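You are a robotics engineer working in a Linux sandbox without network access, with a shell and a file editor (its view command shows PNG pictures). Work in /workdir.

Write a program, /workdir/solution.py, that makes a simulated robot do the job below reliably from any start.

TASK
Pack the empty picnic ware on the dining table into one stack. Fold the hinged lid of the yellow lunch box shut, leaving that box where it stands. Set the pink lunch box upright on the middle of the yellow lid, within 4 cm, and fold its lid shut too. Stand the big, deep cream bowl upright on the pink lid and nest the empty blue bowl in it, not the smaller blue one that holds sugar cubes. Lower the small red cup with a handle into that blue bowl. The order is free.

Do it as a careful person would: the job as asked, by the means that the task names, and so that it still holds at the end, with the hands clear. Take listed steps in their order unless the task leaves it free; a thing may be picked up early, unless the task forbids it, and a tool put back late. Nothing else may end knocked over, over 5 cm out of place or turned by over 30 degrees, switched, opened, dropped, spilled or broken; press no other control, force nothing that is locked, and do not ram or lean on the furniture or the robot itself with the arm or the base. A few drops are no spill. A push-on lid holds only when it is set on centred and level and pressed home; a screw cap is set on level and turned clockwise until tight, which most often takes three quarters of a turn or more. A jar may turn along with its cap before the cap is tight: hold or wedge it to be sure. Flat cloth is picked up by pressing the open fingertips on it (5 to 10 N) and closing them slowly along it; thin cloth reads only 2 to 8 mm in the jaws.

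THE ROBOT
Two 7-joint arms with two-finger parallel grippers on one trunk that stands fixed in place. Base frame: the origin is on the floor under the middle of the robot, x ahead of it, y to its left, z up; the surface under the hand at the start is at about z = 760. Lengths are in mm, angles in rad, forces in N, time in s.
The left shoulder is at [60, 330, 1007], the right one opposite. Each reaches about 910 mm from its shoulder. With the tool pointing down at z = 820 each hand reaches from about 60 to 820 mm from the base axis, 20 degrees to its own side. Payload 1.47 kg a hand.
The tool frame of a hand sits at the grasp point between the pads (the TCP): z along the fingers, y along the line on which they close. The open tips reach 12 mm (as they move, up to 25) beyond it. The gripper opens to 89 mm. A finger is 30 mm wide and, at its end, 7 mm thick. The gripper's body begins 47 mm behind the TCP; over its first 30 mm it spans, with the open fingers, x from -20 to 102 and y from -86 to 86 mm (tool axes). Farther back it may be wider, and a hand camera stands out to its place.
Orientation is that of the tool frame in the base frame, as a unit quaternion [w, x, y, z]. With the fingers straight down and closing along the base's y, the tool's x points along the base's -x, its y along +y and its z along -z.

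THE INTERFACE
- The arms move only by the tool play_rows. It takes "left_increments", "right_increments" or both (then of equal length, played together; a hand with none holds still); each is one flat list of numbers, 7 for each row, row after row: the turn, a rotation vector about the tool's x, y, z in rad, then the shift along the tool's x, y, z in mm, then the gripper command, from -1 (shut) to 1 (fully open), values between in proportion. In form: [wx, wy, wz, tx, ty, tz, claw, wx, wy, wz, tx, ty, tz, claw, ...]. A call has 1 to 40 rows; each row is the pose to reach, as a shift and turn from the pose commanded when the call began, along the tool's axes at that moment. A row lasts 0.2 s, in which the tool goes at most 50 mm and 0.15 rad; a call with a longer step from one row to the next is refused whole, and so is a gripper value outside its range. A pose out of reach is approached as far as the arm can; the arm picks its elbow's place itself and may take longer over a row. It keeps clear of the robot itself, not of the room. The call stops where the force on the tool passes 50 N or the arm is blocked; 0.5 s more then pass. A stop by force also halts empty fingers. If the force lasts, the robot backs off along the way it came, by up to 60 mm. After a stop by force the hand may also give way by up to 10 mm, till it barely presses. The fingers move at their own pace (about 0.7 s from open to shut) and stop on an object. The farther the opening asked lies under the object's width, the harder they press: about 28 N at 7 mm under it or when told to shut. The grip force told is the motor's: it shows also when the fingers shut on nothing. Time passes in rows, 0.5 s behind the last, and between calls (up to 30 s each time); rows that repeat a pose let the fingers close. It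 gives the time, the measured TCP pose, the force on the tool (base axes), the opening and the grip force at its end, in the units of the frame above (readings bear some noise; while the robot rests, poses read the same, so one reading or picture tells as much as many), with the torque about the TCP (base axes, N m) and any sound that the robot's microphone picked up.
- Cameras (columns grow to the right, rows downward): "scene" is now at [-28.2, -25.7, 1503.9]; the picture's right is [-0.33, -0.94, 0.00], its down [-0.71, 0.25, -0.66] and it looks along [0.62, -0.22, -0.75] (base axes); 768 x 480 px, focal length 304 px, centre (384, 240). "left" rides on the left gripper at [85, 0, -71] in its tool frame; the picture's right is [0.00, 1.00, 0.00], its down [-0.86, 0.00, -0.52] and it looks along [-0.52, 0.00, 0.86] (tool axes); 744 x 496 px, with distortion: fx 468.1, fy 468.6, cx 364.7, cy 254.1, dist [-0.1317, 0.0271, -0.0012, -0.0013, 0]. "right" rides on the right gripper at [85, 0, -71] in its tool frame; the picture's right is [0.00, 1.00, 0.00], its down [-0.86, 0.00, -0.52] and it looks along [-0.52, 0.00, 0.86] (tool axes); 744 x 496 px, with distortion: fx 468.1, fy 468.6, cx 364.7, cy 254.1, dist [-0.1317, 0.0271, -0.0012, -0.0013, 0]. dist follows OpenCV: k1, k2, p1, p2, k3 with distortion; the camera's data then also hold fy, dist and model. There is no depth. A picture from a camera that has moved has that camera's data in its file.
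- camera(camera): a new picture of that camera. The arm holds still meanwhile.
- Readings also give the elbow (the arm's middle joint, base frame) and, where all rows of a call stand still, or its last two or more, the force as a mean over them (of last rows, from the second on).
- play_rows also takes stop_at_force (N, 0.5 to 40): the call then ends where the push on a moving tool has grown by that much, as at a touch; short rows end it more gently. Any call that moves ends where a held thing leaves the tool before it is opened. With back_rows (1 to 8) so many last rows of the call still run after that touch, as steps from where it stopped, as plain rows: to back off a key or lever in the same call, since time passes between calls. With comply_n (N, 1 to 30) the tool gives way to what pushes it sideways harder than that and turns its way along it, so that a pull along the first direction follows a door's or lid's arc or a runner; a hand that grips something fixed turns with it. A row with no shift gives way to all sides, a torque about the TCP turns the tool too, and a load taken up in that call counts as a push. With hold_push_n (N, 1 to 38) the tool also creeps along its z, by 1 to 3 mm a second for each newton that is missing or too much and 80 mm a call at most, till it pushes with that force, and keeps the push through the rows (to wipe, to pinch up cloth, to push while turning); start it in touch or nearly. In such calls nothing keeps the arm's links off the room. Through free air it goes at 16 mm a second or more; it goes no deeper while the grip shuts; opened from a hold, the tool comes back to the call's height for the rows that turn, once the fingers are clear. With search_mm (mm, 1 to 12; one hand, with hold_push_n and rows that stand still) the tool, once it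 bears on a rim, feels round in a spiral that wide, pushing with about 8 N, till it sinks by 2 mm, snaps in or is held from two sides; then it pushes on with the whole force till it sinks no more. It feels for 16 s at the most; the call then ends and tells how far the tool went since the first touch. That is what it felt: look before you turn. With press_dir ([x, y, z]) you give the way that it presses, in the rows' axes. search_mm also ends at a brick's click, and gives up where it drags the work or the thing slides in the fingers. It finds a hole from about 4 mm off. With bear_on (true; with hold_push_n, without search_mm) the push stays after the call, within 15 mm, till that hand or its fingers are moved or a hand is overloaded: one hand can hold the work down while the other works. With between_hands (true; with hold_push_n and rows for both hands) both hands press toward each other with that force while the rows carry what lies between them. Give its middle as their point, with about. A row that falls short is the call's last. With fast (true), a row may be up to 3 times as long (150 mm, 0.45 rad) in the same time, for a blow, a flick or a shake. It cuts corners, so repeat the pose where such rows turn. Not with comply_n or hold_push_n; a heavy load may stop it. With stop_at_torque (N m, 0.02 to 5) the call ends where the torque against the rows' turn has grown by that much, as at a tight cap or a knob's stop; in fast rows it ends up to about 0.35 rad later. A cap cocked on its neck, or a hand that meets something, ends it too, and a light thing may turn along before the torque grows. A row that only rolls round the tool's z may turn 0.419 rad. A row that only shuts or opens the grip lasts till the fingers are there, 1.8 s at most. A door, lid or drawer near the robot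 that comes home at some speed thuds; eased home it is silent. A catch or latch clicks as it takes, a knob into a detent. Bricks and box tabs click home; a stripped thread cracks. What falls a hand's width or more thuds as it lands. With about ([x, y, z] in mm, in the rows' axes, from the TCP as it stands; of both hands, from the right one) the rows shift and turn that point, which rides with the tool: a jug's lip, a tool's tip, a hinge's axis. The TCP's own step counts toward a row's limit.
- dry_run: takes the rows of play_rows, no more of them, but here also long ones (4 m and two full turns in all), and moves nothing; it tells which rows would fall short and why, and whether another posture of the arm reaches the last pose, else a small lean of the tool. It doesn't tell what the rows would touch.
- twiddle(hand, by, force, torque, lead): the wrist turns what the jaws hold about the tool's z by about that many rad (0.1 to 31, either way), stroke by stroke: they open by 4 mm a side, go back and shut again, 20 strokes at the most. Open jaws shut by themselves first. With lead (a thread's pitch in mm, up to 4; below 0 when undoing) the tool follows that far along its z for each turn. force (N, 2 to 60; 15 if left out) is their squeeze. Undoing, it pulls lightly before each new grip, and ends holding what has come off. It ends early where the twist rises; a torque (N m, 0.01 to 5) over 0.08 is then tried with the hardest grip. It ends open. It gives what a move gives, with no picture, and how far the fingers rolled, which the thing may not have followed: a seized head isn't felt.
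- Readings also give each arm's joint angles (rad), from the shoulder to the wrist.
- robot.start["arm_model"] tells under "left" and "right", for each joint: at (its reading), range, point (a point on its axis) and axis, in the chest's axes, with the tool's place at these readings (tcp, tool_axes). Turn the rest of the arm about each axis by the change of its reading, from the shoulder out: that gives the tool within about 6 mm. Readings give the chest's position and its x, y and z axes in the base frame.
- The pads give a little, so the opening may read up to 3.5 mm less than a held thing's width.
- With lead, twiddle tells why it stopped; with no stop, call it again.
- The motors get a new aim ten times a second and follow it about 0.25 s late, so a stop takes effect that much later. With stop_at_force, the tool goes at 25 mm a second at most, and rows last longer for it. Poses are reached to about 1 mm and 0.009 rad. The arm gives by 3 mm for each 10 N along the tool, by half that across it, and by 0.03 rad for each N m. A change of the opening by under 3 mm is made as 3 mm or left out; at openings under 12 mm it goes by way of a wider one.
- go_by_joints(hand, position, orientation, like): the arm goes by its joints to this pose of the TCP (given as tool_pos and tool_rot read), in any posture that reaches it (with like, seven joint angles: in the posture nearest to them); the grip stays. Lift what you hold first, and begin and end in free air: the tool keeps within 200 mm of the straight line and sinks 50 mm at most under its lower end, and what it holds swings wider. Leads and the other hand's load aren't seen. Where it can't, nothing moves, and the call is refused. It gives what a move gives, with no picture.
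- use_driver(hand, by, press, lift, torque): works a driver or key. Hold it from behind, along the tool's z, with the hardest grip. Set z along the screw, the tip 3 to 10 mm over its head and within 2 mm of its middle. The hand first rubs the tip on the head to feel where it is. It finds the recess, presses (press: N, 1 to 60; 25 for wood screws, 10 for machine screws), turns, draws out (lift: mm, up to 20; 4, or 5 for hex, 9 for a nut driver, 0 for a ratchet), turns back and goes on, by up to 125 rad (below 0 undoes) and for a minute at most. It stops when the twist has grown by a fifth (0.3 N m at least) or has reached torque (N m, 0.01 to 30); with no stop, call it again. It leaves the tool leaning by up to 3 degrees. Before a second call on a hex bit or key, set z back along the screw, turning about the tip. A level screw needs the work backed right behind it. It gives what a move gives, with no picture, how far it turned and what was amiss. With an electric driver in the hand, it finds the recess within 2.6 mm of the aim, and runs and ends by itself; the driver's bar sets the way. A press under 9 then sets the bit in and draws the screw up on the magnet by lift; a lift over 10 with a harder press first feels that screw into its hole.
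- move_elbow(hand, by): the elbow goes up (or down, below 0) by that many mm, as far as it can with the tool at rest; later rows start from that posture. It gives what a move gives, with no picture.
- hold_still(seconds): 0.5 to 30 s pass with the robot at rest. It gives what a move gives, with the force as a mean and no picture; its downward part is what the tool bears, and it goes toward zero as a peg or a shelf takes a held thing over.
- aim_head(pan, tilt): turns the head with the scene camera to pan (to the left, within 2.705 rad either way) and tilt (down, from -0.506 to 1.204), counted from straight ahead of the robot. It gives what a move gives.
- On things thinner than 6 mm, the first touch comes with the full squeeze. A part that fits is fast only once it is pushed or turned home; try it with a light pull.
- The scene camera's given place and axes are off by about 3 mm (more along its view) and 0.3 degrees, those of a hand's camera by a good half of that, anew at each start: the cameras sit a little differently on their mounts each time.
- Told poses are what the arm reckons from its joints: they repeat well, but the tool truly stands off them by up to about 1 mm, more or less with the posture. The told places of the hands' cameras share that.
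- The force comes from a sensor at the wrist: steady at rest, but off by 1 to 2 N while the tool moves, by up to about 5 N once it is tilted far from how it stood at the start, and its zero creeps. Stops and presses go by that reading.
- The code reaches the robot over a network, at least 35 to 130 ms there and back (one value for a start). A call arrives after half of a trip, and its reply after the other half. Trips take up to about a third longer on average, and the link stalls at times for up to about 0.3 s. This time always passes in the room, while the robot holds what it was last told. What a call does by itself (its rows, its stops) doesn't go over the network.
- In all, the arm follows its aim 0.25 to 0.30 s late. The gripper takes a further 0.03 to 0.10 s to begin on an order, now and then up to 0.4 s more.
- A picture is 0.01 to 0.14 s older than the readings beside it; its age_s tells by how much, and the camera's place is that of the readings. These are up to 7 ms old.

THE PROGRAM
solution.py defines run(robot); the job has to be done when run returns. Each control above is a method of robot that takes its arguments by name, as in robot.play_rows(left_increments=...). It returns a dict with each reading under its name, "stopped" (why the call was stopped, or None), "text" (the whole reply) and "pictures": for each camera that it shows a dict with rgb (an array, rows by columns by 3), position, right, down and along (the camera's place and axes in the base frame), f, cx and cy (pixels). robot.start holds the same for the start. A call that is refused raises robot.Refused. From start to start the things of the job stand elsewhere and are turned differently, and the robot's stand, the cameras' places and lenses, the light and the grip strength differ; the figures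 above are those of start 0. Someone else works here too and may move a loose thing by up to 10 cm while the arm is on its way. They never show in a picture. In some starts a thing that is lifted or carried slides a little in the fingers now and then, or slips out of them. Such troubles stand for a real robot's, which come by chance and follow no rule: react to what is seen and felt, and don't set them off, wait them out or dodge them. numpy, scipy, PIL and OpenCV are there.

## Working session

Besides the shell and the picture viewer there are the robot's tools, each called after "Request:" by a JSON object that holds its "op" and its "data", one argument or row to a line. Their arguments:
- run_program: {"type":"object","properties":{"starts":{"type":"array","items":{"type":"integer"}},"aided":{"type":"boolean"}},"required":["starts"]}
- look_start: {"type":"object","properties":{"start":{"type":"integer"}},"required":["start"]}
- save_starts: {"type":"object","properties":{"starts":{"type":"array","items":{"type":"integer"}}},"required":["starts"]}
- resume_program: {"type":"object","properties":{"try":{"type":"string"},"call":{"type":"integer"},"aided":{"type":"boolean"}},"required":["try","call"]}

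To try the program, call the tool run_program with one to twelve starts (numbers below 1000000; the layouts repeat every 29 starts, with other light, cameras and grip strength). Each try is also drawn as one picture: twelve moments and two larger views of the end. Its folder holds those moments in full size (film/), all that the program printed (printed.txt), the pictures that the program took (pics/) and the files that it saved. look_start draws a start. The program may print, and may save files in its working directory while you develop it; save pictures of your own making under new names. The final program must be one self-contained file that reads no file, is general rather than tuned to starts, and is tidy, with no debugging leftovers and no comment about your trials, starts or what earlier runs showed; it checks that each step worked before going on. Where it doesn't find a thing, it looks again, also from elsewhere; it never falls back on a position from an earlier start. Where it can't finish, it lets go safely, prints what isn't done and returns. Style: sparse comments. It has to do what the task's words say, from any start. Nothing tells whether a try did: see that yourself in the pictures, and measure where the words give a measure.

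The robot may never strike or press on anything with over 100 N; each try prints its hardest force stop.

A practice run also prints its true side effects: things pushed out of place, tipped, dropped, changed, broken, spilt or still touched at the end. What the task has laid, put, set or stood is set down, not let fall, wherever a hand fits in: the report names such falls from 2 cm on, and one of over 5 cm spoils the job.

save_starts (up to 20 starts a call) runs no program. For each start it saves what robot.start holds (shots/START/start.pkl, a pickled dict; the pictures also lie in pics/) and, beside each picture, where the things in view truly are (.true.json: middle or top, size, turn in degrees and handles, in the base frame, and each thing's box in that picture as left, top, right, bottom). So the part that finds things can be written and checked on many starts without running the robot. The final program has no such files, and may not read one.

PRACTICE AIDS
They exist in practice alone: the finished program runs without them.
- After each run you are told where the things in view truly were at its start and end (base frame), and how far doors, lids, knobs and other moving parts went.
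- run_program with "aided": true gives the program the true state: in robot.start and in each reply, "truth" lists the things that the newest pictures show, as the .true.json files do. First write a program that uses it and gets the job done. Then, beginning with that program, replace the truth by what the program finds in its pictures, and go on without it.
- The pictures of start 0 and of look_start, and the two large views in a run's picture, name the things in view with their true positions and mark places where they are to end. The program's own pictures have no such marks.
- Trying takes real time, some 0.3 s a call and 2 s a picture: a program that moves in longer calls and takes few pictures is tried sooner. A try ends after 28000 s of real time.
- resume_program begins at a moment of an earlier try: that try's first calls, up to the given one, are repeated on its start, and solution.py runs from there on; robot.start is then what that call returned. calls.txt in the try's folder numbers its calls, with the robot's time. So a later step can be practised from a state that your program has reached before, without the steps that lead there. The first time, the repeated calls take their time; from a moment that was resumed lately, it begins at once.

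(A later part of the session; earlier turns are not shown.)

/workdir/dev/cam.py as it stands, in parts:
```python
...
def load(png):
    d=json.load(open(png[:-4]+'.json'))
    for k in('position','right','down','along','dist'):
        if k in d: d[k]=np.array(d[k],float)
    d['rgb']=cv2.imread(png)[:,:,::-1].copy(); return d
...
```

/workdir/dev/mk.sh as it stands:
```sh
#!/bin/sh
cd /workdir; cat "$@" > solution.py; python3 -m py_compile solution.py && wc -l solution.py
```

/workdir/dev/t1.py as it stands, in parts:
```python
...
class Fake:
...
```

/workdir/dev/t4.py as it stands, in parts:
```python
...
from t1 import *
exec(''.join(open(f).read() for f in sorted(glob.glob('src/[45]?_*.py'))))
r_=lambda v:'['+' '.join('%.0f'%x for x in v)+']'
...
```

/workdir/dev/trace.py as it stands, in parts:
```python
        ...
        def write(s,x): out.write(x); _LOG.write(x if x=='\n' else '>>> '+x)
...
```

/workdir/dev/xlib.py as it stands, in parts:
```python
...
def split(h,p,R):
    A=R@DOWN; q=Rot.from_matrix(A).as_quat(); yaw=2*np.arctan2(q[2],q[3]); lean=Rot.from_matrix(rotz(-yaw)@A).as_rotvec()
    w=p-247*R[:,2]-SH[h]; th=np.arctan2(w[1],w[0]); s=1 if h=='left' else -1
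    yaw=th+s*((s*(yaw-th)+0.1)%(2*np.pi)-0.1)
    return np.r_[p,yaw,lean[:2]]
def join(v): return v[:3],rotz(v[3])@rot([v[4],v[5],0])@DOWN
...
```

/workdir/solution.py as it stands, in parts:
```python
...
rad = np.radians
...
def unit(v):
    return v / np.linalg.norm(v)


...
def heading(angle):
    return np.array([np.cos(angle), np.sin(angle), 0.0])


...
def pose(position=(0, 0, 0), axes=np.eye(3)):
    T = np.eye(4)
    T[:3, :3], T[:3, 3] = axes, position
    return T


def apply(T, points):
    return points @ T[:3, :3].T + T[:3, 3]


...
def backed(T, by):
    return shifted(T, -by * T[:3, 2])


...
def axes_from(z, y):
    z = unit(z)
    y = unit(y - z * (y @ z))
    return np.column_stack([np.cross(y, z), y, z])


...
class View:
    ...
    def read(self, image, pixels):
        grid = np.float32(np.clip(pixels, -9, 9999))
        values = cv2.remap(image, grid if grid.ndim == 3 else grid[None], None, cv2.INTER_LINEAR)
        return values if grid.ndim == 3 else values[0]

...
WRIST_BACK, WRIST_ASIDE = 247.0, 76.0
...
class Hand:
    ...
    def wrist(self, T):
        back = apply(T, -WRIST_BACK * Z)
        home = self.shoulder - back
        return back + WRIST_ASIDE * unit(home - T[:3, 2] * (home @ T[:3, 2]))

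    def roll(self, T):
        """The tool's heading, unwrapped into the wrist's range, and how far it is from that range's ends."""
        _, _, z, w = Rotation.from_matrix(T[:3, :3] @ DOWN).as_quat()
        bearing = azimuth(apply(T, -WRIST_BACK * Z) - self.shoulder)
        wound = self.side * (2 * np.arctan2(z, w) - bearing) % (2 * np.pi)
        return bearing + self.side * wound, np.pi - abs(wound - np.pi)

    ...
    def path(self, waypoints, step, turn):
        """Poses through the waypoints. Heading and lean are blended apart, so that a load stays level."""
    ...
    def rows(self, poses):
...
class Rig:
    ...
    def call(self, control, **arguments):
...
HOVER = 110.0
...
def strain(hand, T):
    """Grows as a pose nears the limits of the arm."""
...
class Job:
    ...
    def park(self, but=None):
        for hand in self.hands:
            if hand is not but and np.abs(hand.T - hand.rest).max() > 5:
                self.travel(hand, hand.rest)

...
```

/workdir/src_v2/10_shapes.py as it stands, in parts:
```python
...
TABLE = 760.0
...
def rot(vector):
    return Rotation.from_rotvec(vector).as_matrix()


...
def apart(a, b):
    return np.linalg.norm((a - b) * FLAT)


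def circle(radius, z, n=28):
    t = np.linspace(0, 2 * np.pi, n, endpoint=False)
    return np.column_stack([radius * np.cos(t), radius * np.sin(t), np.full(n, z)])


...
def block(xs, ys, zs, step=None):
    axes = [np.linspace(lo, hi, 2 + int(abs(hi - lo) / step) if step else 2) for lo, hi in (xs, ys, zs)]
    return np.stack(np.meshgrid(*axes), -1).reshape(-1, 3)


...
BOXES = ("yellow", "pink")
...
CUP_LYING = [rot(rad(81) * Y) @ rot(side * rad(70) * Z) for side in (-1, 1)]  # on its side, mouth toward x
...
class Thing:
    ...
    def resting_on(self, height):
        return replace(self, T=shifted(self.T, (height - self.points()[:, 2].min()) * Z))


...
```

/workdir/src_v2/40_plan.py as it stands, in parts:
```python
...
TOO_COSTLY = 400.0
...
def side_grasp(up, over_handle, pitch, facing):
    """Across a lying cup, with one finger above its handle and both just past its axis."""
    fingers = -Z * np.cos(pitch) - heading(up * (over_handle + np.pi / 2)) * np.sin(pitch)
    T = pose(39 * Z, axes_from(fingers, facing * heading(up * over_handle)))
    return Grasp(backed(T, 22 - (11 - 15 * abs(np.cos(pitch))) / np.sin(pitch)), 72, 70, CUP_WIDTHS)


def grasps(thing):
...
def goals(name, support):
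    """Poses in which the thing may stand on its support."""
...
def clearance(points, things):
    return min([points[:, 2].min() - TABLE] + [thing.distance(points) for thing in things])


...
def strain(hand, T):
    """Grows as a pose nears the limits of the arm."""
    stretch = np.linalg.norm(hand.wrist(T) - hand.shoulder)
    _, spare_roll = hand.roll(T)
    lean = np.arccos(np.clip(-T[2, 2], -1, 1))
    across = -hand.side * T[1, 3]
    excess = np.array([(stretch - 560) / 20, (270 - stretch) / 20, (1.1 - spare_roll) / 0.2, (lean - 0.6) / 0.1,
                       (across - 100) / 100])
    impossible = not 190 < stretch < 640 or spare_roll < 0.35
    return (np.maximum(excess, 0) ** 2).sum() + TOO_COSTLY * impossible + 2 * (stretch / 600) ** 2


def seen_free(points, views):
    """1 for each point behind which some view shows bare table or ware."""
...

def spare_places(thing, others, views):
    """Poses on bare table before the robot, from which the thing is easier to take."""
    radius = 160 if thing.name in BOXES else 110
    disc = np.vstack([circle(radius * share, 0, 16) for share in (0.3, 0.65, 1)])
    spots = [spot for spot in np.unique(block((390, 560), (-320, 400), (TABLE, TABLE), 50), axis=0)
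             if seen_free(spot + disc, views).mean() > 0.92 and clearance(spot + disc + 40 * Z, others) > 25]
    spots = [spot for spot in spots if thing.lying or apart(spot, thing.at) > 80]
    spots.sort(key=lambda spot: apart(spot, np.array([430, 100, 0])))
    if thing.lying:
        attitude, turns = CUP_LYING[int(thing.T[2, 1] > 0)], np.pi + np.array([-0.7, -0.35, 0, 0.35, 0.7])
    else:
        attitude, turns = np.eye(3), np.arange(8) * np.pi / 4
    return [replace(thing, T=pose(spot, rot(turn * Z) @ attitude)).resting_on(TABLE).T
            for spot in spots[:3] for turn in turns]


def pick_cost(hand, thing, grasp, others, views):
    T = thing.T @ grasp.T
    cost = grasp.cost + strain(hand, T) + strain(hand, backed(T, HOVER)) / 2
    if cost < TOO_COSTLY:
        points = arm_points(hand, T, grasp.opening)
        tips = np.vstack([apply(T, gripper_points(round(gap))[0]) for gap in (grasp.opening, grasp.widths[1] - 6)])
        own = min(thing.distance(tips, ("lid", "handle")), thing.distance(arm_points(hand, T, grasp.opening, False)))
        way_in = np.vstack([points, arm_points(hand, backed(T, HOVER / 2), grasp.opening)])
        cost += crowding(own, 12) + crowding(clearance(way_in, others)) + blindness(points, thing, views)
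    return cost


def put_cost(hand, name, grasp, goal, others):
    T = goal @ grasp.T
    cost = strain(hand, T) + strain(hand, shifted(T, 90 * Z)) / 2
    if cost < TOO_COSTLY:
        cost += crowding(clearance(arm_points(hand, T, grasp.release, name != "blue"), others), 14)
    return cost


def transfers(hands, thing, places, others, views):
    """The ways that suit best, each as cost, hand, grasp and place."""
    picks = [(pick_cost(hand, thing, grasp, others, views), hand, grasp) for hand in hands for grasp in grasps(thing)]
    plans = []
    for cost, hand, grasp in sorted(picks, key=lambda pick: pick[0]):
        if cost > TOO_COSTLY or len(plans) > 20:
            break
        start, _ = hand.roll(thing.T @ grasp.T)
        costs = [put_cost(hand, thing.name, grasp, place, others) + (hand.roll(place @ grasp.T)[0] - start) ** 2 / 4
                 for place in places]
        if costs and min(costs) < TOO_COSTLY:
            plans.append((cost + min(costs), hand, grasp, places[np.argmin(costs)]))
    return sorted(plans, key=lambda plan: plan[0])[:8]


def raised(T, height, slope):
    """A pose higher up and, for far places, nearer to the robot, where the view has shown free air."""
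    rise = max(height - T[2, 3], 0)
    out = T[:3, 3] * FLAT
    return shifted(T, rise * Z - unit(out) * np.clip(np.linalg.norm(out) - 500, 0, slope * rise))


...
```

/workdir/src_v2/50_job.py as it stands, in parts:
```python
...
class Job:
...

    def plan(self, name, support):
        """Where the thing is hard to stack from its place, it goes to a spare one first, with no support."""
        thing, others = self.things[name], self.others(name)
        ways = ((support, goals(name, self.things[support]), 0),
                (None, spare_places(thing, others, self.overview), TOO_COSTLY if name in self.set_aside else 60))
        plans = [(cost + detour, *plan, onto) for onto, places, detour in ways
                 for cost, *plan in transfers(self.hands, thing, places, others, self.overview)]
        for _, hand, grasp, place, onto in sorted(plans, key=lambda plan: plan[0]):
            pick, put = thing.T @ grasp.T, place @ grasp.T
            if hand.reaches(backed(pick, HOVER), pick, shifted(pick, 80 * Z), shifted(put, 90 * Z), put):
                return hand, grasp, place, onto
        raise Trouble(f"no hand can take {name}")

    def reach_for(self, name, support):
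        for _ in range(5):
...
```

View /workdir/runs/015_start49/film.png

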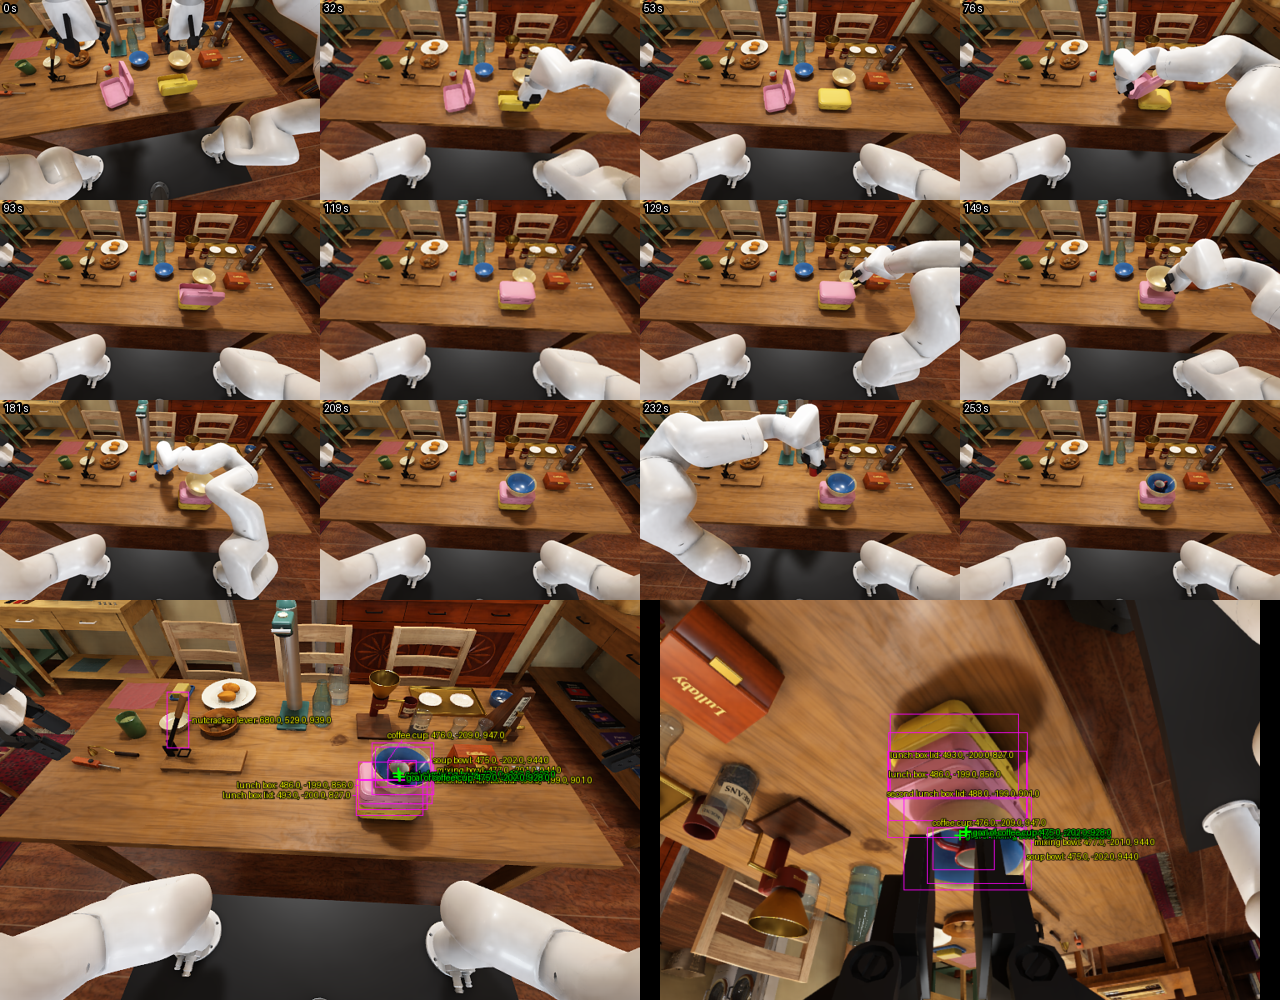

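```bash
cd /workdir && grep -n "" runs/014_start20/log.txt | sed -n '/SABOTAGE cup/,$p' | grep -v "dry run" | cut -c1-200 | head -120
```

```text
191:SABOTAGE cup[536 117 1045] t1 y-19 m75
192:   #187 t312 l n1 [515 124 1062] F[-0.5, -0.7, -0.1] g66.0  heard: thud
193:   #189 t315 l n1 [516 124 1062] F[-0.8, -0.5, -0.2] g0.0  
194:   #190 t316 l n1 [516 124 1062] F[-0.8, -0.5, -0.2] g70.0  
195:   #191 t318 l n8 [505 128 1106] F[-0.8, -0.6, 0.2] g70.0  
196:   #192 t319 l n3 [495 132 1144] F[-0.5, -0.5, -0.4] g70.0  
197:>>> lower the cup into the blue bowl: cup slipped out
198:   #193 t324 l n22 [309 500 1191] F[-0.8, -0.8, -0.2] g70.0  
199: see #196 cup[567 171 778] t81 y-48 m83 T[569 171 779] t84 y-41
200: see #196 blue[489 -195 943] t0 m93 T[489 -198 944] t0
201:PLAN cup left at [557 188 799] z [ 0.45  0.22 -0.87] x [-0.65 -0.58 -0.48] cost 13.6 to [365 131 799] z [-0.3   0.4  -0.87] cost 2.7
202:   #197 t336 l n40 [495 160 961] F[-0.7, -0.7, -0.1] g73.3  
203:   #198 t337 l n2 [507 164 895] F[-0.3, -1.0, 0.2] g73.3  
204: near #199 cup[566 170 778] t81 y-49 m85 T[569 171 779] t84 y-41 
205:   #200 t339 l n5 [535 178 839] F[-0.5, -0.9, 0.1] g73.3  
206: near #201 cup[566 169 778] t81 y-48 m85 T[569 171 779] t84 y-41 
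207:   #202 t340 l n1 [538 177 836] F[-0.6, -0.7, -0.1] g73.3  
208:   #203 t342 l n9 [557 187 799] F[-0.6, -0.9, -0.2] g73.3 stop=4.0 
209:   #204 t344 l n1 [557 186 799] F[-0.3, -0.5, -0.2] g57.2  
210:   #205 t346 l n5 [556 186 831] F[-0.4, -0.7, -1.0] g56.8   +1.6s rel[-0 -0 -0] t84
211: held #207 cup[565 168 810] t84 y-50 m61 T[568 170 811] t84 y-41 
212:   #208 t350 l n18 [414 144 900] F[0.2, -0.3, -1.2] g53.2   +6.4s rel[-0 -0 6] t82
213: held #210 cup[433 147 874] t86 y15 m87 T[433 153 874] t82 y23 
214:   #211 t354 l n12 [368 130 844] F[0.1, -0.1, -1.1] g53.2   +9.6s rel[0 -0 6] t78
215: held #213 cup[380 145 818] t81 y53 m87 T[377 149 818] t78 y61 
216:   #214 t355 l n1 [368 129 844] F[0.0, 0.0, -1.2] g53.2   +10.6s rel[1 -0 6] t78
217:   #215 t358 l n17 [367 130 807] F[0.2, 0.0, -1.2] g52.8 stop=3.5 stopped in row 11 (left hand): TOUCH +13.5s rel[1 0 6] t79
218:   #216 t359 l n1 [367 129 808] F[0.1, -0.1, -0.4] g70.4  
219:   #217 t361 l n8 [386 110 843] F[0.0, 0.1, -0.3] g70.4  
220:   #218 t362 l n2 [402 92 875] F[-0.1, 0.0, -0.6] g70.4  
221:   #219 t368 l n29 [307 499 1192] F[-0.8, -0.6, -0.5] g70.4  
222: see #222 cup[372 152 778] t81 y55 m76 T[373 150 779] t84 y59
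223: see #222 blue[489 -195 943] t0 m93 T[489 -198 944] t0
232:PLAN cup left at [358 138 799] z [-0.31  0.39 -0.87] x [ 0.71 -0.51 -0.48] cost 13.5 to [365 131 799] z [-0.3   0.4  -0.87] cost 2.7
233:   #223 t377 l n28 [394 96 894] F[0.1, -0.1, -0.2] g73.3  
234: near #224 cup[374 146 778] t81 y50 m84 T[373 150 779] t84 y59 
235:   #225 t378 l n5 [371 115 839] F[0.0, -0.3, 0.0] g73.3  
236: near #226 cup[374 147 778] t81 y50 m78 T[373 150 779] t84 y59 
237:   #227 t379 l n1 [369 116 835] F[0.0, 0.0, -0.3] g73.3  
238:   #228 t382 l n9 [358 135 800] F[-0.1, 0.0, -0.3] g73.3 stop=4.0 
239:   #229 t383 l n1 [358 135 799] F[-0.1, 0.2, -0.2] g57.2  
240:   #230 t385 l n5 [358 135 831] F[-0.1, -0.1, -1.4] g57.2   +1.6s rel[-0 -0 -1] t84
241: held #232 cup[376 147 812] t82 y49 m81 T[375 151 812] t84 y58 
242:   #233 t386 l n2 [364 130 837] F[-0.1, 0.0, -1.1] g57.2   +2.9s rel[-0 -1 0] t83
243:   #234 t389 l n17 [364 130 799] F[0.1, 0.2, 0.3] g57.2 stop=3.5 stopped in row 12 (left hand): TOUCH +5.8s rel[-1 -0 -1] t84
244:   #235 t390 l n1 [364 130 799] F[0.1, 0.0, -0.4] g69.5  
245:   #236 t392 l n8 [377 110 838] F[0.0, -0.2, -0.2] g69.5  
246:   #237 t393 l n3 [388 94 871] F[0.0, -0.2, -0.6] g69.5  
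247:   #238 t400 l n29 [309 499 1190] F[-1.0, -0.6, -0.5] g69.5  
248: see #241 cup[377 150 778] t81 y58 m77 T[378 147 779] t84 y62
249: see #241 blue[489 -195 943] t0 m93 T[489 -198 944] t0
258:PLAN cup left at [363 135 799] z [-0.33  0.37 -0.87] x [ 0.74 -0.47 -0.48] cost 13.5 to [365 131 799] z [-0.3   0.4  -0.87] cost 2.7
259:   #242 t408 l n28 [399 94 895] F[0.1, 0.0, -0.1] g72.4  
260: near #243 cup[379 144 778] t81 y55 m87 T[378 147 779] t84 y62 
261:   #244 t410 l n5 [379 112 838] F[-0.2, 0.1, -0.2] g72.4  
262: near #245 cup[379 144 778] t81 y52 m82 T[378 147 779] t84 y62 
263:   #246 t411 l n1 [375 114 836] F[-0.1, 0.0, -0.3] g72.4  
264:   #247 t413 l n9 [364 132 800] F[-0.1, 0.0, -0.3] g72.4 stop=4.0 
265:   #248 t415 l n1 [364 132 800] F[0.5, 0.1, 0.6] g56.8  
266:   #249 t417 l n5 [366 129 836] F[2.0, -1.6, 5.1] g0.0  stopped in row 5 (left hand): the held thing left the tool; the commanded pose is now the measured one +2.1s rel[1 1 40] t84 SLID
267:   #250 t419 l n1 [366 129 836] F[-0.1, -0.2, -0.4] g70.0  
268:   #251 t421 l n8 [377 114 871] F[-0.3, 0.0, -0.3] g70.0  
269:   #252 t422 l n3 [389 97 907] F[-0.2, 0.0, -0.2] g70.0  
270:>>> lower the cup into the blue bowl: cup slipped out
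271:   #253 t429 l n28 [309 501 1189] F[-0.9, -0.8, -0.1] g70.0  
272: see #256 cup[368 163 778] t81 y59 m78 T[368 161 779] t84 y65
273: see #256 blue[489 -194 943] t0 m94 T[489 -198 944] t0
282:PLAN cup left at [354 148 799] z [-0.34  0.36 -0.87] x [ 0.75 -0.45 -0.48] cost 13.4 to [365 131 799] z [-0.3   0.4  -0.87] cost 2.7
283:   #257 t436 l n27 [390 106 895] F[-0.1, -0.3, -0.5] g72.8  
284: near #258 cup[369 157 778] t81 y58 m88 T[368 161 779] t84 y65 
285:   #259 t438 l n5 [370 126 838] F[0.1, 0.0, -0.3] g72.8  
286: near #260 cup[369 158 778] t81 y55 m82 T[368 161 779] t84 y65 
287:   #261 t439 l n1 [367 128 836] F[-0.1, -0.1, -0.4] g72.8  
288:   #262 t442 l n9 [354 145 799] F[0.0, -0.1, -0.2] g72.8 stop=4.0 
289:   #263 t443 l n1 [354 144 799] F[-0.7, 0.0, 0.0] g57.2  
290:   #264 t445 l n5 [354 144 832] F[-0.1, -0.1, -1.2] g57.2   +1.6s rel[-0 -0 -0] t84
291: held #266 cup[371 158 812] t82 y55 m83 T[369 161 812] t84 y63 
292:   #267 t446 l n3 [363 130 837] F[-0.1, 0.1, -1.2] g57.2   +3.0s rel[-1 -0 0] t83
293:   #268 t449 l n17 [363 131 799] F[-0.1, 0.1, 0.3] g57.2 stop=3.5 stopped in row 12 (left hand): TOUCH +5.9s rel[-1 0 -0] t84
294:   #269 t450 l n1 [363 131 799] F[-0.1, 0.0, -0.2] g69.5  
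295:   #270 t452 l n8 [376 112 838] F[-0.4, 0.0, -0.4] g69.5  
296:   #271 t453 l n3 [388 95 872] F[-0.2, 0.0, -0.3] g69.5  
297:   #272 t460 l n29 [312 500 1190] F[-0.8, -0.7, -0.2] g69.5  
298: see #275 cup[377 150 778] t81 y58 m77 T[378 148 779] t84 y62
299: see #275 blue[489 -195 943] t0 m93 T[489 -198 944] t0
308:PLAN cup left at [363 136 799] z [-0.33  0.37 -0.87] x [ 0.74 -0.47 -0.48] cost 13.5 to [365 131 799] z [-0.3   0.4  -0.87] cost 2.7
309:   #276 t468 l n27 [400 95 894] F[-0.2, -0.3, 0.3] g72.8  
310: near #277 cup[379 144 778] t81 y55 m87 T[378 148 779] t84 y62 
311:   #278 t470 l n5 [378 114 839] F[-0.3, 0.0, -0.2] g72.8  
312: near #279 cup[379 145 778] t81 y53 m83 T[378 148 779] t84 y62 
313:   #280 t470 l n1 [377 114 836] F[-0.2, -0.3, -0.3] g72.8  
314:   #281 t473 l n9 [364 132 799] F[0.0, -0.1, -0.1] g72.8 stop=4.0 
315:   #282 t475 l n1 [364 132 800] F[0.1, 0.0, 0.0] g57.2  
316:   #283 t476 l n5 [364 132 831] F[-0.1, 0.2, -1.0] g57.2   +1.5s rel[-0 -0 -0] t84
317: held #285 cup[381 145 811] t82 y52 m82 T[379 148 811] t84 y62 
318:   #286 t477 l n1 [363 131 837] F[0.1, 0.0, -1.0] g57.2   +2.6s rel[0 -0 -0] t83
319:   #287 t480 l n17 [363 130 799] F[-0.2, 0.0, 0.4] g57.2 stop=3.5 stopped in row 12 (left hand): TOUCH +5.5s rel[-0 -0 -1] t84
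320:   #288 t481 l n1 [363 130 799] F[-0.1, -0.3, -0.2] g69.5  
321:   #289 t483 l n8 [377 110 838] F[0.3, -0.3, -0.4] g69.5  
322:   #290 t484 l n2 [388 95 872] F[0.1, -0.1, -0.3] g69.5  
323:   #291 t491 l n29 [310 499 1191] F[-1.1, -0.6, -0.2] g69.5  
324: see #294 cup[376 150 778] t81 y58 m76 T[378 148 779] t84 y61
325: see #294 blue[489 -195 943] t0 m93 T[489 -198 944] t0
334:PLAN cup left at [363 135 799] z [-0.33  0.37 -0.87] x [ 0.74 -0.47 -0.48] cost 13.5 to [365 131 799] z [-0.3   0.4  -0.87] cost 2.7
335:   #295 t499 l n28 [402 95 893] F[-0.2, -0.2, 0.0] g72.8  
336: near #296 cup[378 144 778] t81 y55 m87 T[378 148 779] t84 y61 
337:   #297 t501 l n5 [378 113 839] F[0.0, -0.2, -0.3] g72.8  
338: near #298 cup[378 145 778] t81 y53 m81 T[378 148 779] t84 y61 
339:   #299 t502 l n1 [376 115 836] F[-0.1, -0.1, -0.2] g72.8  
340:   #300 t504 l n9 [363 132 799] F[-0.1, 0.0, -0.1] g72.8 stop=4.0 
341:   #301 t506 l n1 [363 132 799] F[0.0, 0.2, 0.1] g57.2  
342:   #302 t507 l n5 [363 131 832] F[-0.1, 0.0, -1.3] g57.2   +1.6s rel[1 -0 -1] t84
343: held #304 cup[380 144 812] t82 y52 m83 T[379 147 812] t84 y62 
344:   #305 t508 l n1 [363 131 837] F[-0.2, 0.1, -1.1] g57.2   +2.7s rel[-0 -0 0] t83
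345:   #306 t511 l n17 [363 130 799] F[-0.3, 0.1, 0.4] g57.2 stop=3.5 stopped in row 12 (left hand): TOUCH +5.6s rel[0 -0 -1] t84
346:   #307 t512 l n1 [363 130 799] F[-0.1, -0.1, -0.2] g69.5  
347:   #308 t514 l n8 [376 111 838] F[-0.1, -0.2, -0.5] g69.5  
348:   #309 t516 l n3 [387 94 871] F[0.0, 0.1, -0.3] g69.5  
349:   #310 t522 l n29 [308 499 1190] F[-1.2, -0.5, -0.3] g69.5  
350: see #313 cup[377 150 778] t81 y58 m76 T[378 147 779] t84 y62
```

```bash
cd /workdir && grep -n "" runs/014_start17/log.txt | sed -n '/PLAN cup/,$p' | grep -v "dry run" | cut -c1-200 | head -70
```

```text
179:PLAN cup left at [730 222 806] z [ 0.31  0.39 -0.87] x [0.54 0.67 0.5 ] cost 3.2 to [484 -159 963] z [ 0.47 -0.17 -0.87] cost 4.9
180:   #173 t306 l n21 [695 181 902] F[-0.7, -1.2, -0.4] g80.0  
181: near #174 cup[724 213 787] t0 y-129 m99 T[725 212 788] t0 y-129 
182:   #175 t308 l n5 [719 206 845] F[-0.5, -1.4, -0.3] g80.0  
183: near #176 cup[725 213 787] t0 y-128 m97 T[725 212 788] t0 y-129 
184:   #177 t310 l n1 [722 208 842] F[-0.7, -1.3, -0.4] g80.0  
185:   #178 t312 l n9 [735 225 806] F[-0.5, -1.1, -0.4] g80.0 stop=4.0 
186:   #179 t314 l n1 [734 224 806] F[-0.5, -1.3, -0.5] g56.0  
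187:   #180 t315 l n5 [734 225 838] F[-0.6, -1.1, -1.3] g56.3   +1.6s rel[-5 1 28] t17 SLID
188: held #182 cup[728 216 790] t11 y-128 m74 T[731 219 793] t17 y-129 LOOSE
189:   #183 t318 l n8 [735 225 831] F[-0.8, -1.1, -0.7] g56.3 stop=4.0 stopped in row 4 (left hand): TOUCH +3.8s rel[-6 -0 28] t17 SLID
190:   #184 t319 l n1 [734 224 831] F[-0.7, -1.3, -0.5] g70.4  
191:   #185 t321 l n8 [720 207 870] F[-0.5, -0.9, -0.7] g70.4  
192:   #186 t323 l n3 [708 192 906] F[-0.5, -1.0, -0.5] g70.4  
193:>>> lower the cup into the blue bowl: cup slid in the fingers
194:   #187 t329 l n21 [310 499 1190] F[-0.3, 0.1, -0.2] g70.4  
195: see #190 cup[726 218 783] t17 y-130 m79 T[731 219 786] t18 y-129
196: see #190 blue[479 -158 942] t0 m91 T[480 -158 944] t0
197:PLAN cup left at [733 227 807] z [ 0.37  0.38 -0.85] x [0.54 0.65 0.53] cost 2.6 to [485 -162 964] z [ 0.2  -0.17 -0.97] cost 4.3
198:   #191 t336 l n22 [693 184 903] F[-0.6, -1.2, -0.6] g80.3  
199: near #192 cup[730 221 783] t17 y-128 m98 T[731 219 786] t18 y-129 
200:   #193 t338 l n5 [720 212 845] F[-0.2, -1.1, -0.9] g80.3  
201: near #194 cup[730 220 783] t17 y-127 m95 T[731 219 786] t18 y-129 
202:   #195 t339 l n1 [721 211 843] F[-0.5, -1.2, -0.5] g80.3  
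203:   #196 t342 l n9 [736 229 807] F[-0.6, -1.2, -0.5] g80.3 stop=4.0 
204:   #197 t344 l n1 [736 229 807] F[-0.6, -1.3, -0.4] g56.0  
205:   #198 t345 l n5 [736 229 838] F[-0.4, -1.2, -1.4] g56.0   +1.6s rel[-1 2 1] t19
206: held #200 cup[730 220 818] t17 y-126 m67 T[731 218 816] t19 y-128 
207:   #201 t350 l n18 [545 86 1062] F[-0.5, -0.8, -1.4] g56.0   +6.9s rel[-1 2 0] t14
208: held #203 cup[534 80 1039] t14 y-151 m71 T[534 78 1041] t14 y-153 
209:   #204 t354 l n8 [514 -39 1062] F[-0.5, -0.4, -1.5] g56.0   +10.7s rel[-0 2 1] t8
210: held #206 cup[500 -37 1042] t7 y174 m81 T[499 -39 1043] t8 y172 
211:   #207 t356 l n2 [510 -57 1063] F[-0.4, -0.5, -1.2] g56.0   +12.1s rel[-1 2 1] t7
212:SABOTAGE cup[495 -54 1043] t6 y169 m81
213:   #208 t357 l n1 [510 -57 1063] F[-0.5, -0.3, -0.5] g65.9  heard: thud
214:   #210 t360 l n1 [510 -57 1063] F[-0.4, -0.2, -0.4] g0.0  
215:   #211 t361 l n1 [510 -57 1063] F[-0.5, -0.3, -0.5] g70.1  
216:   #212 t363 l n8 [494 -54 1106] F[-0.4, -0.2, -0.6] g70.1  
217:   #213 t364 l n2 [482 -51 1144] F[-0.3, -0.3, -0.7] g70.1  
218:>>> lower the cup into the blue bowl: cup slipped out
219:   #214 t369 l n21 [310 500 1190] F[-0.2, 0.3, -0.4] g70.1  
220: see #217 cup[514 -74 860] t0 y166 m46 T[529 4 779] t84 y-151
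221: see #217 blue[479 -158 943] t0 m91 T[480 -158 944] t0
222:>>> lower the cup into the blue bowl: no hand can take cup
223: see #220 cup[516 -86 860] t0 y-164 m46 T[529 4 779] t84 y-151
224: see #220 blue[480 -158 943] t0 m91 T[480 -158 944] t0
225:>>> lower the cup into the blue bowl: no hand can take cup
226: see #223 cup[516 -86 860] t0 y-164 m46 T[529 4 779] t84 y-151
227: see #223 blue[479 -158 943] t0 m91 T[480 -158 944] t0
228:>>> lower the cup into the blue bowl: no hand can take cup
229: see #226 cup[516 -86 860] t0 y-164 m46 T[529 4 779] t84 y-151
230: see #226 blue[479 -158 943] t0 m91 T[480 -158 944] t0
231:>>> lower the cup into the blue bowl: no hand can take cup
232: see #229 cup[516 -86 860] t0 y-165 m46 T[529 4 779] t84 y-151
233: see #229 blue[479 -158 943] t0 m91 T[480 -158 944] t0
234:>>> lower the cup into the blue bowl: no hand can take cup
235: see #232 cup[545 -97 860] t0 y-58 m45 T[529 4 779] t84 y-151
236: see #232 blue[479 -158 943] t0 m91 T[480 -158 944] t0
237:>>> Not done: lower the cup into the blue bowl
```

```bash
cd /workdir && python3 - <<'E'
import re,glob,numpy as np,collections
S=collections.defaultdict(list)
for f in sorted(glob.glob('runs/01[0-4]_*/log.txt')):
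    for l in open(f):
        m=re.match(r' see #(\d+) (\w+)\[(.*?)\].* m(\d+) T\[(.*?)\]',l)
        if m:
            e=np.linalg.norm(np.array(m[3].split(),float)-np.array(m[5].split(),float))
            S[m[2]].append((int(m[4]),e,f[5:16],m[1]))
for k,v in S.items():
    print(k,len(v),'weak:',[(a,int(e),f,n) for a,e,f,n in v if a<72][:40])
    print('   wrong:',[(a,int(e),f,n) for a,e,f,n in v if e>16][:20])
E
cat dev/t1.py | head -40
```

```text
cup 177 weak: [(61, 4, '013_start11', '157'), (46, 113, '014_start17', '217'), (46, 121, '014_start17', '220'), (46, 121, '014_start17', '223'), (46, 121, '014_start17', '226'), (46, 121, '014_start17', '229'), (45, 130, '014_start17', '232')]
   wrong: [(46, 113, '014_start17', '217'), (46, 121, '014_start17', '220'), (46, 121, '014_start17', '223'), (46, 121, '014_start17', '226'), (46, 121, '014_start17', '229'), (45, 130, '014_start17', '232')]
blue 164 weak: []
   wrong: []
cream 127 weak: [(70, 1, '013_start16', '65')]
   wrong: []
pink 110 weak: [(69, 1, '013_start16', '27'), (45, 104, '014_start22', '49'), (50, 96, '014_start22', '72')]
   wrong: [(45, 104, '014_start22', '49'), (50, 96, '014_start22', '72')]
yellow 75 weak: [(59, 83, '014_start18', '44'), (51, 81, '014_start18', '106'), (55, 81, '014_start18', '109'), (54, 81, '014_start18', '112'), (55, 81, '014_start18', '115'), (55, 81, '014_start18', '118'), (56, 81, '014_start18', '121'), (65, 82, '014_start19', '101'), (66, 82, '014_start19', '104'), (65, 82, '014_start19', '107'), (67, 82, '014_start19', '110'), (66, 82, '014_start19', '113'), (66, 82, '014_start19', '116')]
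   wrong: [(59, 83, '014_start18', '44'), (51, 81, '014_start18', '106'), (55, 81, '014_start18', '109'), (54, 81, '014_start18', '112'), (55, 81, '014_start18', '115'), (55, 81, '014_start18', '118'), (56, 81, '014_start18', '121'), (65, 82, '014_start19', '101'), (66, 82, '014_start19', '104'), (65, 82, '014_start19', '107'), (67, 82, '014_start19', '110'), (66, 82, '014_start19', '113'), (66, 82, '014_start19', '116')]
import sys,time,pickle,glob; sys.path.insert(0,'dev')
from lab import start_truth,load,truth_things; from mont import mont
exec(''.join(open(f).read() for f in sorted(glob.glob('src/[123]0_*.py'))))
def overlay(v,things,s=1):
    im=cv2.resize(np.uint8(v.rgb[:,:,::-1]*(0.5+0.5*v.open[...,None])),None,fx=s,fy=s)
    for t in things:
        for part,P,N in v.outline(t,4):
            for u in v.project(P)[0]: cv2.circle(im,tuple(np.int32((u+.5)*s)),1,(0,255,0),-1)
    return im
class Fake:
    def __init__(s,d): s.start=d
    def camera(s,camera): return s.start
if __name__=='__main__':
  for s in map(int,sys.argv[1:]):
    th=start_truth(s); r=Rig(Fake(pickle.load(open(f'shots/{s}/start.pkl','rb')))); V=[r.look(c) for c in('scene','left','right')]
    t0=time.time(); out=[]; line=f'{s:2d}'
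    for n in PARTS:
        F=search(n,V,[(TABLE*Z,900)])
        if not F: line+=f' | {n} NONE'; continue
        b=F[0]; out.append(b); e=apart(b.at,th[n]['p']); dy=np.degrees((azimuth(b.T[:3,0])-th[n]['yaw']+np.pi)%(2*np.pi)-np.pi) if n not in BOWLS else 0
        oth=max([f.match for f in F if apart(f.at,b.at)>30 or abs(f.tilt-b.tilt)>.3 or abs(f.lid-b.lid)>.5]+[0])
        line+=f' | {n[:1]} {e:1.0f} {dy:1.0f} {b.match*100:.0f}/{oth*100:.0f}'+('!' if e>8 or abs(dy)>15 or b.tilt>.1 else '')
    print(line,f'{time.time()-t0:.1f}s',flush=True)
  mont([overlay(v,out) for v in V],'view/a.png',3,0.85)
```

```bash
cd /workdir && cp solution.py dev/clean_v2.py && cat > dev/p1.py <<'E'

import pickle
def run(robot):
    job=Job(robot); job.rig.call("aim_head", pan=0.05, tilt=0.95); job.park()
    r=np.random.default_rng(int(robot.start['left_tool_pos'][0]*10)); out=[]
    while len(out)<450:
        hand=job.hands[r.integers(2)]
        lean=rad(r.uniform(15,58)); az=r.uniform(0,2*np.pi); facing=r.choice([-1,1])
        fingers=-Z*np.cos(lean)+heading(az)*np.sin(lean)
        T=pose([r.uniform(300,780),r.uniform(-330,400),r.choice([802,965])],axes_from(fingers,facing*heading(az+np.pi/2+r.uniform(-.4,.4))))
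        s=strain(hand,T)
        if s>90: continue
        try: txt=robot.dry_run(**hand.rows(hand.path([hand.T,backed(T,HOVER),T],140,0.4)))['text']
        except robot.Refused as e: txt='refused '+str(e)
        out.append((hand.name,T,s,txt))
    pickle.dump(out,open('dry.pkl','wb')); print(sum('short' in o[3] for o in out),len(out))
E
dev/mk.sh src/*.py dev/p1.py
```

```text
1261 solution.py
```

Request:
{"op": "run_program", "data": {
  "starts": [1,2],
  "aided": true
}}

```text
start 1: the program ran to its end; ended at 80 s after 455 calls; force stops 0; side effects: none; picture: runs/016_start1/film.png
truly, at the start (base frame, mm): lunch box lid middle [278.0, -200.0, 870.0], turned to 105.0 degrees (shut 0.0, open 105.0); lunch box middle [305.0, 287.0, 781.0], turned 157.0 degrees; second lunch box lid middle [261.0, 184.0, 870.0], turned to 105.0 degrees (shut 0.0, open 105.0); mixing bowl middle [575.0, -165.0, 795.0], turned 171.0 degrees; soup bowl middle [571.0, 37.0, 791.0], turned 97.0 degrees; coffee cup middle [578.0, 251.0, 788.0], turned 93.0 degrees; lunch box middle [390.0, -200.0, 781.0], turned 90.0 degrees
truly, at the end (base frame, mm): lunch box lid middle [278.0, -200.0, 870.0], turned to 105.0 degrees (shut 0.0, open 105.0); lunch box middle [305.0, 287.0, 781.0], turned 157.0 degrees; second lunch box lid middle [261.0, 184.0, 870.0], turned to 105.0 degrees (shut 0.0, open 105.0); mixing bowl middle [575.0, -165.0, 795.0], turned 171.0 degrees; soup bowl middle [571.0, 37.0, 791.0], turned 97.0 degrees; coffee cup middle [578.0, 251.0, 788.0], turned 93.0 degrees; nutcracker lever middle [580.0, 529.0, 939.0], turned to 0.0 degrees (shut 0.0, open 60.0); music box lid middle [568.0, -530.0, 840.0], turned to -0.0 degrees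 (shut 0.0, open 100.0)
truly, parts that move: lunch box lid turns from 0 (shut) to 105 (open) degrees: 105 at the start, 105 to 105 on the way, 105 at the end; second lunch box lid turns from 0 (shut) to 105 (open) degrees: 105 at the start, 105 to 105 on the way, 105 at the end; nutcracker lever turns from 0 (shut) to 60 (open) degrees: 0 at the start, 0 to 0 on the way, 0 at the end; music box lid turns from 0 (shut) to 100 (open) degrees: -0 at the start, -0 to -0 on the way, -0 at the end
55 450

start 2: the program ran to its end; ended at 60 s after 455 calls; force stops 0; side effects: none; picture: runs/016_start2/film.png
truly, at the start (base frame, mm): lunch box lid middle [328.0, -100.0, 870.0], turned to 105.0 degrees (shut 0.0, open 105.0); lunch box middle [429.0, 221.0, 781.0], turned -152.0 degrees; second lunch box lid middle [481.0, 122.0, 870.0], turned to 105.0 degrees (shut 0.0, open 105.0); mixing bowl middle [660.0, -214.0, 795.0], turned -79.0 degrees; soup bowl middle [684.0, 157.0, 791.0], turned -94.0 degrees; coffee cup middle [646.0, 326.0, 788.0], turned -149.0 degrees; lunch box middle [440.0, -100.0, 781.0], turned 90.0 degrees
truly, at the end (base frame, mm): lunch box lid middle [328.0, -100.0, 870.0], turned to 105.0 degrees (shut 0.0, open 105.0); lunch box middle [429.0, 221.0, 781.0], turned -152.0 degrees; second lunch box lid middle [481.0, 122.0, 870.0], turned to 105.0 degrees (shut 0.0, open 105.0); mixing bowl middle [660.0, -214.0, 795.0], turned -79.0 degrees; soup bowl middle [684.0, 157.0, 791.0], turned -94.0 degrees; coffee cup middle [646.0, 326.0, 788.0], turned -149.0 degrees; nutcracker lever middle [630.0, 628.0, 939.0], turned to 0.0 degrees (shut 0.0, open 60.0)
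truly, parts that move: lunch box lid turns from 0 (shut) to 105 (open) degrees: 105 at the start, 105 to 105 on the way, 105 at the end; second lunch box lid turns from 0 (shut) to 105 (open) degrees: 105 at the start, 105 to 105 on the way, 105 at the end; nutcracker lever turns from 0 (shut) to 60 (open) degrees: 0 at the start, 0 to 0 on the way, 0 at the end
50 450
```

```bash
cd /workdir && cp dev/clean_v2.py solution.py && cat > dev/t7.py <<'E'
import sys; sys.path.insert(0,'dev')
from t1 import *
exec(''.join(open(f).read() for f in sorted(glob.glob('src/[45]?_*.py'))))
r=Rig(Fake(pickle.load(open('shots/1/start.pkl','rb')))); H={h.name:h for h in r.hands}
D=sum([pickle.load(open(f,'rb')) for f in glob.glob('runs/016_*/dry.pkl')],[])
rows=[]
for n,T,s,txt in D:
    h=H[n]; w=h.wrist(T); b=apply(T,-WRIST_BACK*Z); Tb=backed(T,HOVER); wb=h.wrist(Tb)
    rows.append((('short' in txt) or txt.startswith('refused'),strain(h,T)+strain(h,Tb)/2,b[0],h.side*b[1],b[2],np.linalg.norm(w-h.shoulder),np.linalg.norm(wb-h.shoulder),h.roll(T)[1],np.degrees(np.arccos(-T[2,2])),np.degrees(np.arccos(T[:3,2]@unit(b-h.shoulder))),txt))
if __name__=='__main__':
  for lo,hi in ((0,5),(5,10),(10,20),(20,40),(40,90),(90,400),(400,9999)):
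    q=[x for x in rows if lo<=x[1]<hi]; print(lo,hi,len(q),sum(x[0] for x in q))
  for x in sorted([x for x in rows if x[0] and x[1]<100],key=lambda x:x[1]): print('s%.0f back %.0f %.0f %.0f st %.0f %.0f roll %.1f lean %.0f bend %.0f'%x[1:10],'|',x[10][:150].replace('\n',' '))
E
python3 dev/t7.py
```

```text
0 5 358 1
5 10 113 1
10 20 182 1
20 40 110 6
40 90 3 1
90 400 134 95
400 9999 0 0
s3 back 172 -192 1157 st 482 527 roll 1.9 lean 39 bend 106 | left hand would fall short: row 12 (row 12: the arm would meet the other arm; short by 31.0 mm and 0.244 rad; another posture of the arm reaches the l
s8 back 154 -192 985 st 463 421 roll 2.3 lean 42 bend 65 | left hand would fall short: row 8, 9 (row 8: the arm would meet the other arm; short by 54.0 mm and 0.209 rad; no clear posture reaches the last pose 
s13 back 638 29 1142 st 591 615 roll 1.4 lean 44 bend 97 | left hand would fall short: row 7, 8, 9, 10, 11 (row 7: the arm is stretched; short by 24.0 mm and 0.192 rad; another posture of the arm reaches the l
s22 back 172 -326 971 st 592 627 roll 2.1 lean 47 bend 102 | left hand would fall short: row 11, 12, 13 (row 11: the arm would meet the other arm; short by 48.0 mm and 0.279 rad; no clear posture reaches the las
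s22 back 167 -187 959 st 477 400 roll 0.8 lean 51 bend 47 | right hand would fall short: row 12, 13, 14, 15, 16 (row 12: the arm would meet the other arm; short by 37.0 mm and 0.332 rad; another posture of the 
s27 back 383 -261 1130 st 610 637 roll 1.4 lean 48 bend 98 | right hand would fall short: row 10, 11, 12, 13, 14 (row 10: the arm is stretched; short by 58.0 mm and 0.384 rad; another posture of the arm reaches 
s28 back 700 108 949 st 603 615 roll 1.5 lean 53 bend 91 | left hand would fall short: row 8, 9, 10 (row 8: the arm is stretched; short by 53.0 mm and 0.367 rad; another posture of the arm reaches the last pos
s33 back 144 -316 938 st 580 583 roll 1.5 lean 57 bend 87 | left hand would fall short: row 12, 13, 14, 15 (row 12: the arm would meet the other arm; short by 57.0 mm and 0.436 rad; no clear posture reaches the
s35 back 307 -319 1137 st 631 631 roll 1.1 lean 46 bend 85 | right hand would fall short: row 10, 11, 12, 13, 14 (row 10: the arm is stretched; short by 37.0 mm and 0.244 rad; another posture of the arm reaches 
s40 back 112 -335 935 st 596 615 roll 1.9 lean 58 bend 94 | right hand would fall short: row 11, 12, 13, 14 (row 11: the arm would meet the other arm; short by 45.0 mm and 0.297 rad; no clear posture reaches th
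```

```bash
cd /workdir && python3 - <<'E'
import re
p='src/40_plan.py'; s=open(p).read()
s=s.replace('''    across = -hand.side * T[1, 3]
    excess = np.array([(stretch - 560) / 20, (270 - stretch) / 20, (1.1 - spare_roll) / 0.2, (lean - 0.6) / 0.1,
                       (across - 100) / 100])
    impossible = not 190 < stretch < 640 or spare_roll < 0.35
''','''    across = -hand.side * T[1, 3]
    before_trunk = 60 - apply(T, -WRIST_BACK * Z) @ [1, hand.side, 0]
    excess = np.array([(stretch - 560) / 20, (270 - stretch) / 20, (1.1 - spare_roll) / 0.2, (lean - 0.6) / 0.1,
                       (across - 100) / 100, before_trunk / 15])
    impossible = not 190 < stretch < 640 or spare_roll < 0.35 or lean > 1.05
''')
a=s.index('def spare_places'); b=s.index('def pick_cost')
s=s[:a]+'''def bare_spots(thing, others, views):
    """Places on the table before the robot that have room for the thing."""
    radius = 160 if thing.name in BOXES else 110
    disc = np.vstack([circle(radius * share, 0, 16) for share in (0.3, 0.65, 1)])
    spots = [spot for spot in np.unique(block((390, 600), (-320, 400), (TABLE, TABLE), 50), axis=0)
             if seen_free(spot + disc, views).mean() > 0.92 and clearance(spot + disc + 40 * Z, others) > 25]
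    return sorted(spots, key=lambda spot: apart(spot, np.array([430, 100, 0])))


def upright_places(thing, spots):
    spots = [spot for spot in spots if thing.lying or apart(spot, thing.at) > 80]
    return [pose(spot, rot(turn * Z)) for spot in spots[:3] for turn in np.arange(8) * np.pi / 4]


def lying_places(hands, cup, spots):
    """Poses of a lying cup from which a hand can stand it up."""
    up = np.sign(cup.T[2, 1])
    righting = [side_grasp(up, rad(34), rad(45), facing).T for facing in (-1, 1)]
    places = [replace(cup, T=pose(spot, rot(turn * Z) @ CUP_LYING[int(up > 0)])).resting_on(TABLE).T
              for spot in spots for turn in np.pi + np.linspace(-1.2, 1.2, 5)]
    return [place for place in places if min(strain(hand, place @ T) for hand in hands for T in righting) < 3][:20]


'''+s[b:]
a=s.index('def transfers'); b=s.index('def raised')
s=s[:a]+'''def transfers(hand, thing, place_lists, others, views):
    """For each list of places, the ways that suit the hand best, as cost, grasp and place."""
    picks = [(pick_cost(hand, thing, grasp, others, views), grasp) for grasp in grasps(thing)]
    picks.sort(key=lambda pick: pick[0])
    for places in place_lists:
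        plans = []
        for cost, grasp in picks:
            if cost > TOO_COSTLY or len(plans) > 16:
                break
            start, _ = hand.roll(thing.T @ grasp.T)
            costs = [put_cost(hand, thing.name, grasp, place, others) + (hand.roll(place @ grasp.T)[0] - start) ** 2 / 4
                     for place in places]
            if costs and min(costs) < TOO_COSTLY:
                plans.append((cost + min(costs), grasp, places[np.argmin(costs)]))
        yield sorted(plans, key=lambda plan: plan[0])[:5]


'''+s[b:]
open(p,'w').write(s)

p='src/50_job.py'; s=open(p).read()
a=s.index('    def plan('); b=s.index('        for _, hand, grasp, place, onto in sorted')
s=s[:a]+'''    def plan(self, name, support):
        """Where the thing is hard to stack from its place, it goes to a spare one first, with no support."""
        thing, others = self.things[name], self.others(name)
        spots = bare_spots(thing, others, self.overview)
        again = name in self.set_aside
        ways = [(goals(name, self.things[support]), support, 0),
                (upright_places(thing, spots), None, 30 if thing.lying else TOO_COSTLY if again else 60)]
        if thing.lying:
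            ways.append((lying_places(self.hands, thing, spots), None, TOO_COSTLY if again else 80))
        place_lists, supports, detours = zip(*ways)
        plans = [(cost + detour, hand, grasp, place, onto) for hand in self.hands
                 for found, onto, detour in zip(transfers(hand, thing, place_lists, others, self.overview), supports, detours)
                 for cost, grasp, place in found]
'''+s[b:]
open(p,'w').write(s)
E
grep -n "def plan" -A22 src/50_job.py
```

```text
142:    def plan(self, name, support):
143-        """Where the thing is hard to stack from its place, it goes to a spare one first, with no support."""
144-        thing, others = self.things[name], self.others(name)
145-        spots = bare_spots(thing, others, self.overview)
146-        again = name in self.set_aside
147-        ways = [(goals(name, self.things[support]), support, 0),
148-                (upright_places(thing, spots), None, 30 if thing.lying else TOO_COSTLY if again else 60)]
149-        if thing.lying:
150-            ways.append((lying_places(self.hands, thing, spots), None, TOO_COSTLY if again else 80))
151-        place_lists, supports, detours = zip(*ways)
152-        plans = [(cost + detour, hand, grasp, place, onto) for hand in self.hands
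153-                 for found, onto, detour in zip(transfers(hand, thing, place_lists, others, self.overview), supports, detours)
154-                 for cost, grasp, place in found]
155-        for _, hand, grasp, place, onto in sorted(plans, key=lambda plan: plan[0]):
156-            pick, put = thing.T @ grasp.T, place @ grasp.T
157-            if hand.reaches(backed(pick, HOVER), pick, shifted(pick, 80 * Z), shifted(put, 90 * Z), put):
158-                return hand, grasp, place, onto
159-        raise Trouble(f"no hand can take {name}")
160-
161-    def reach_for(self, name, support):
162-        for _ in range(5):
163-            plan = self.plan(name, support)
164-            hand, grasp, *_ = plan
```

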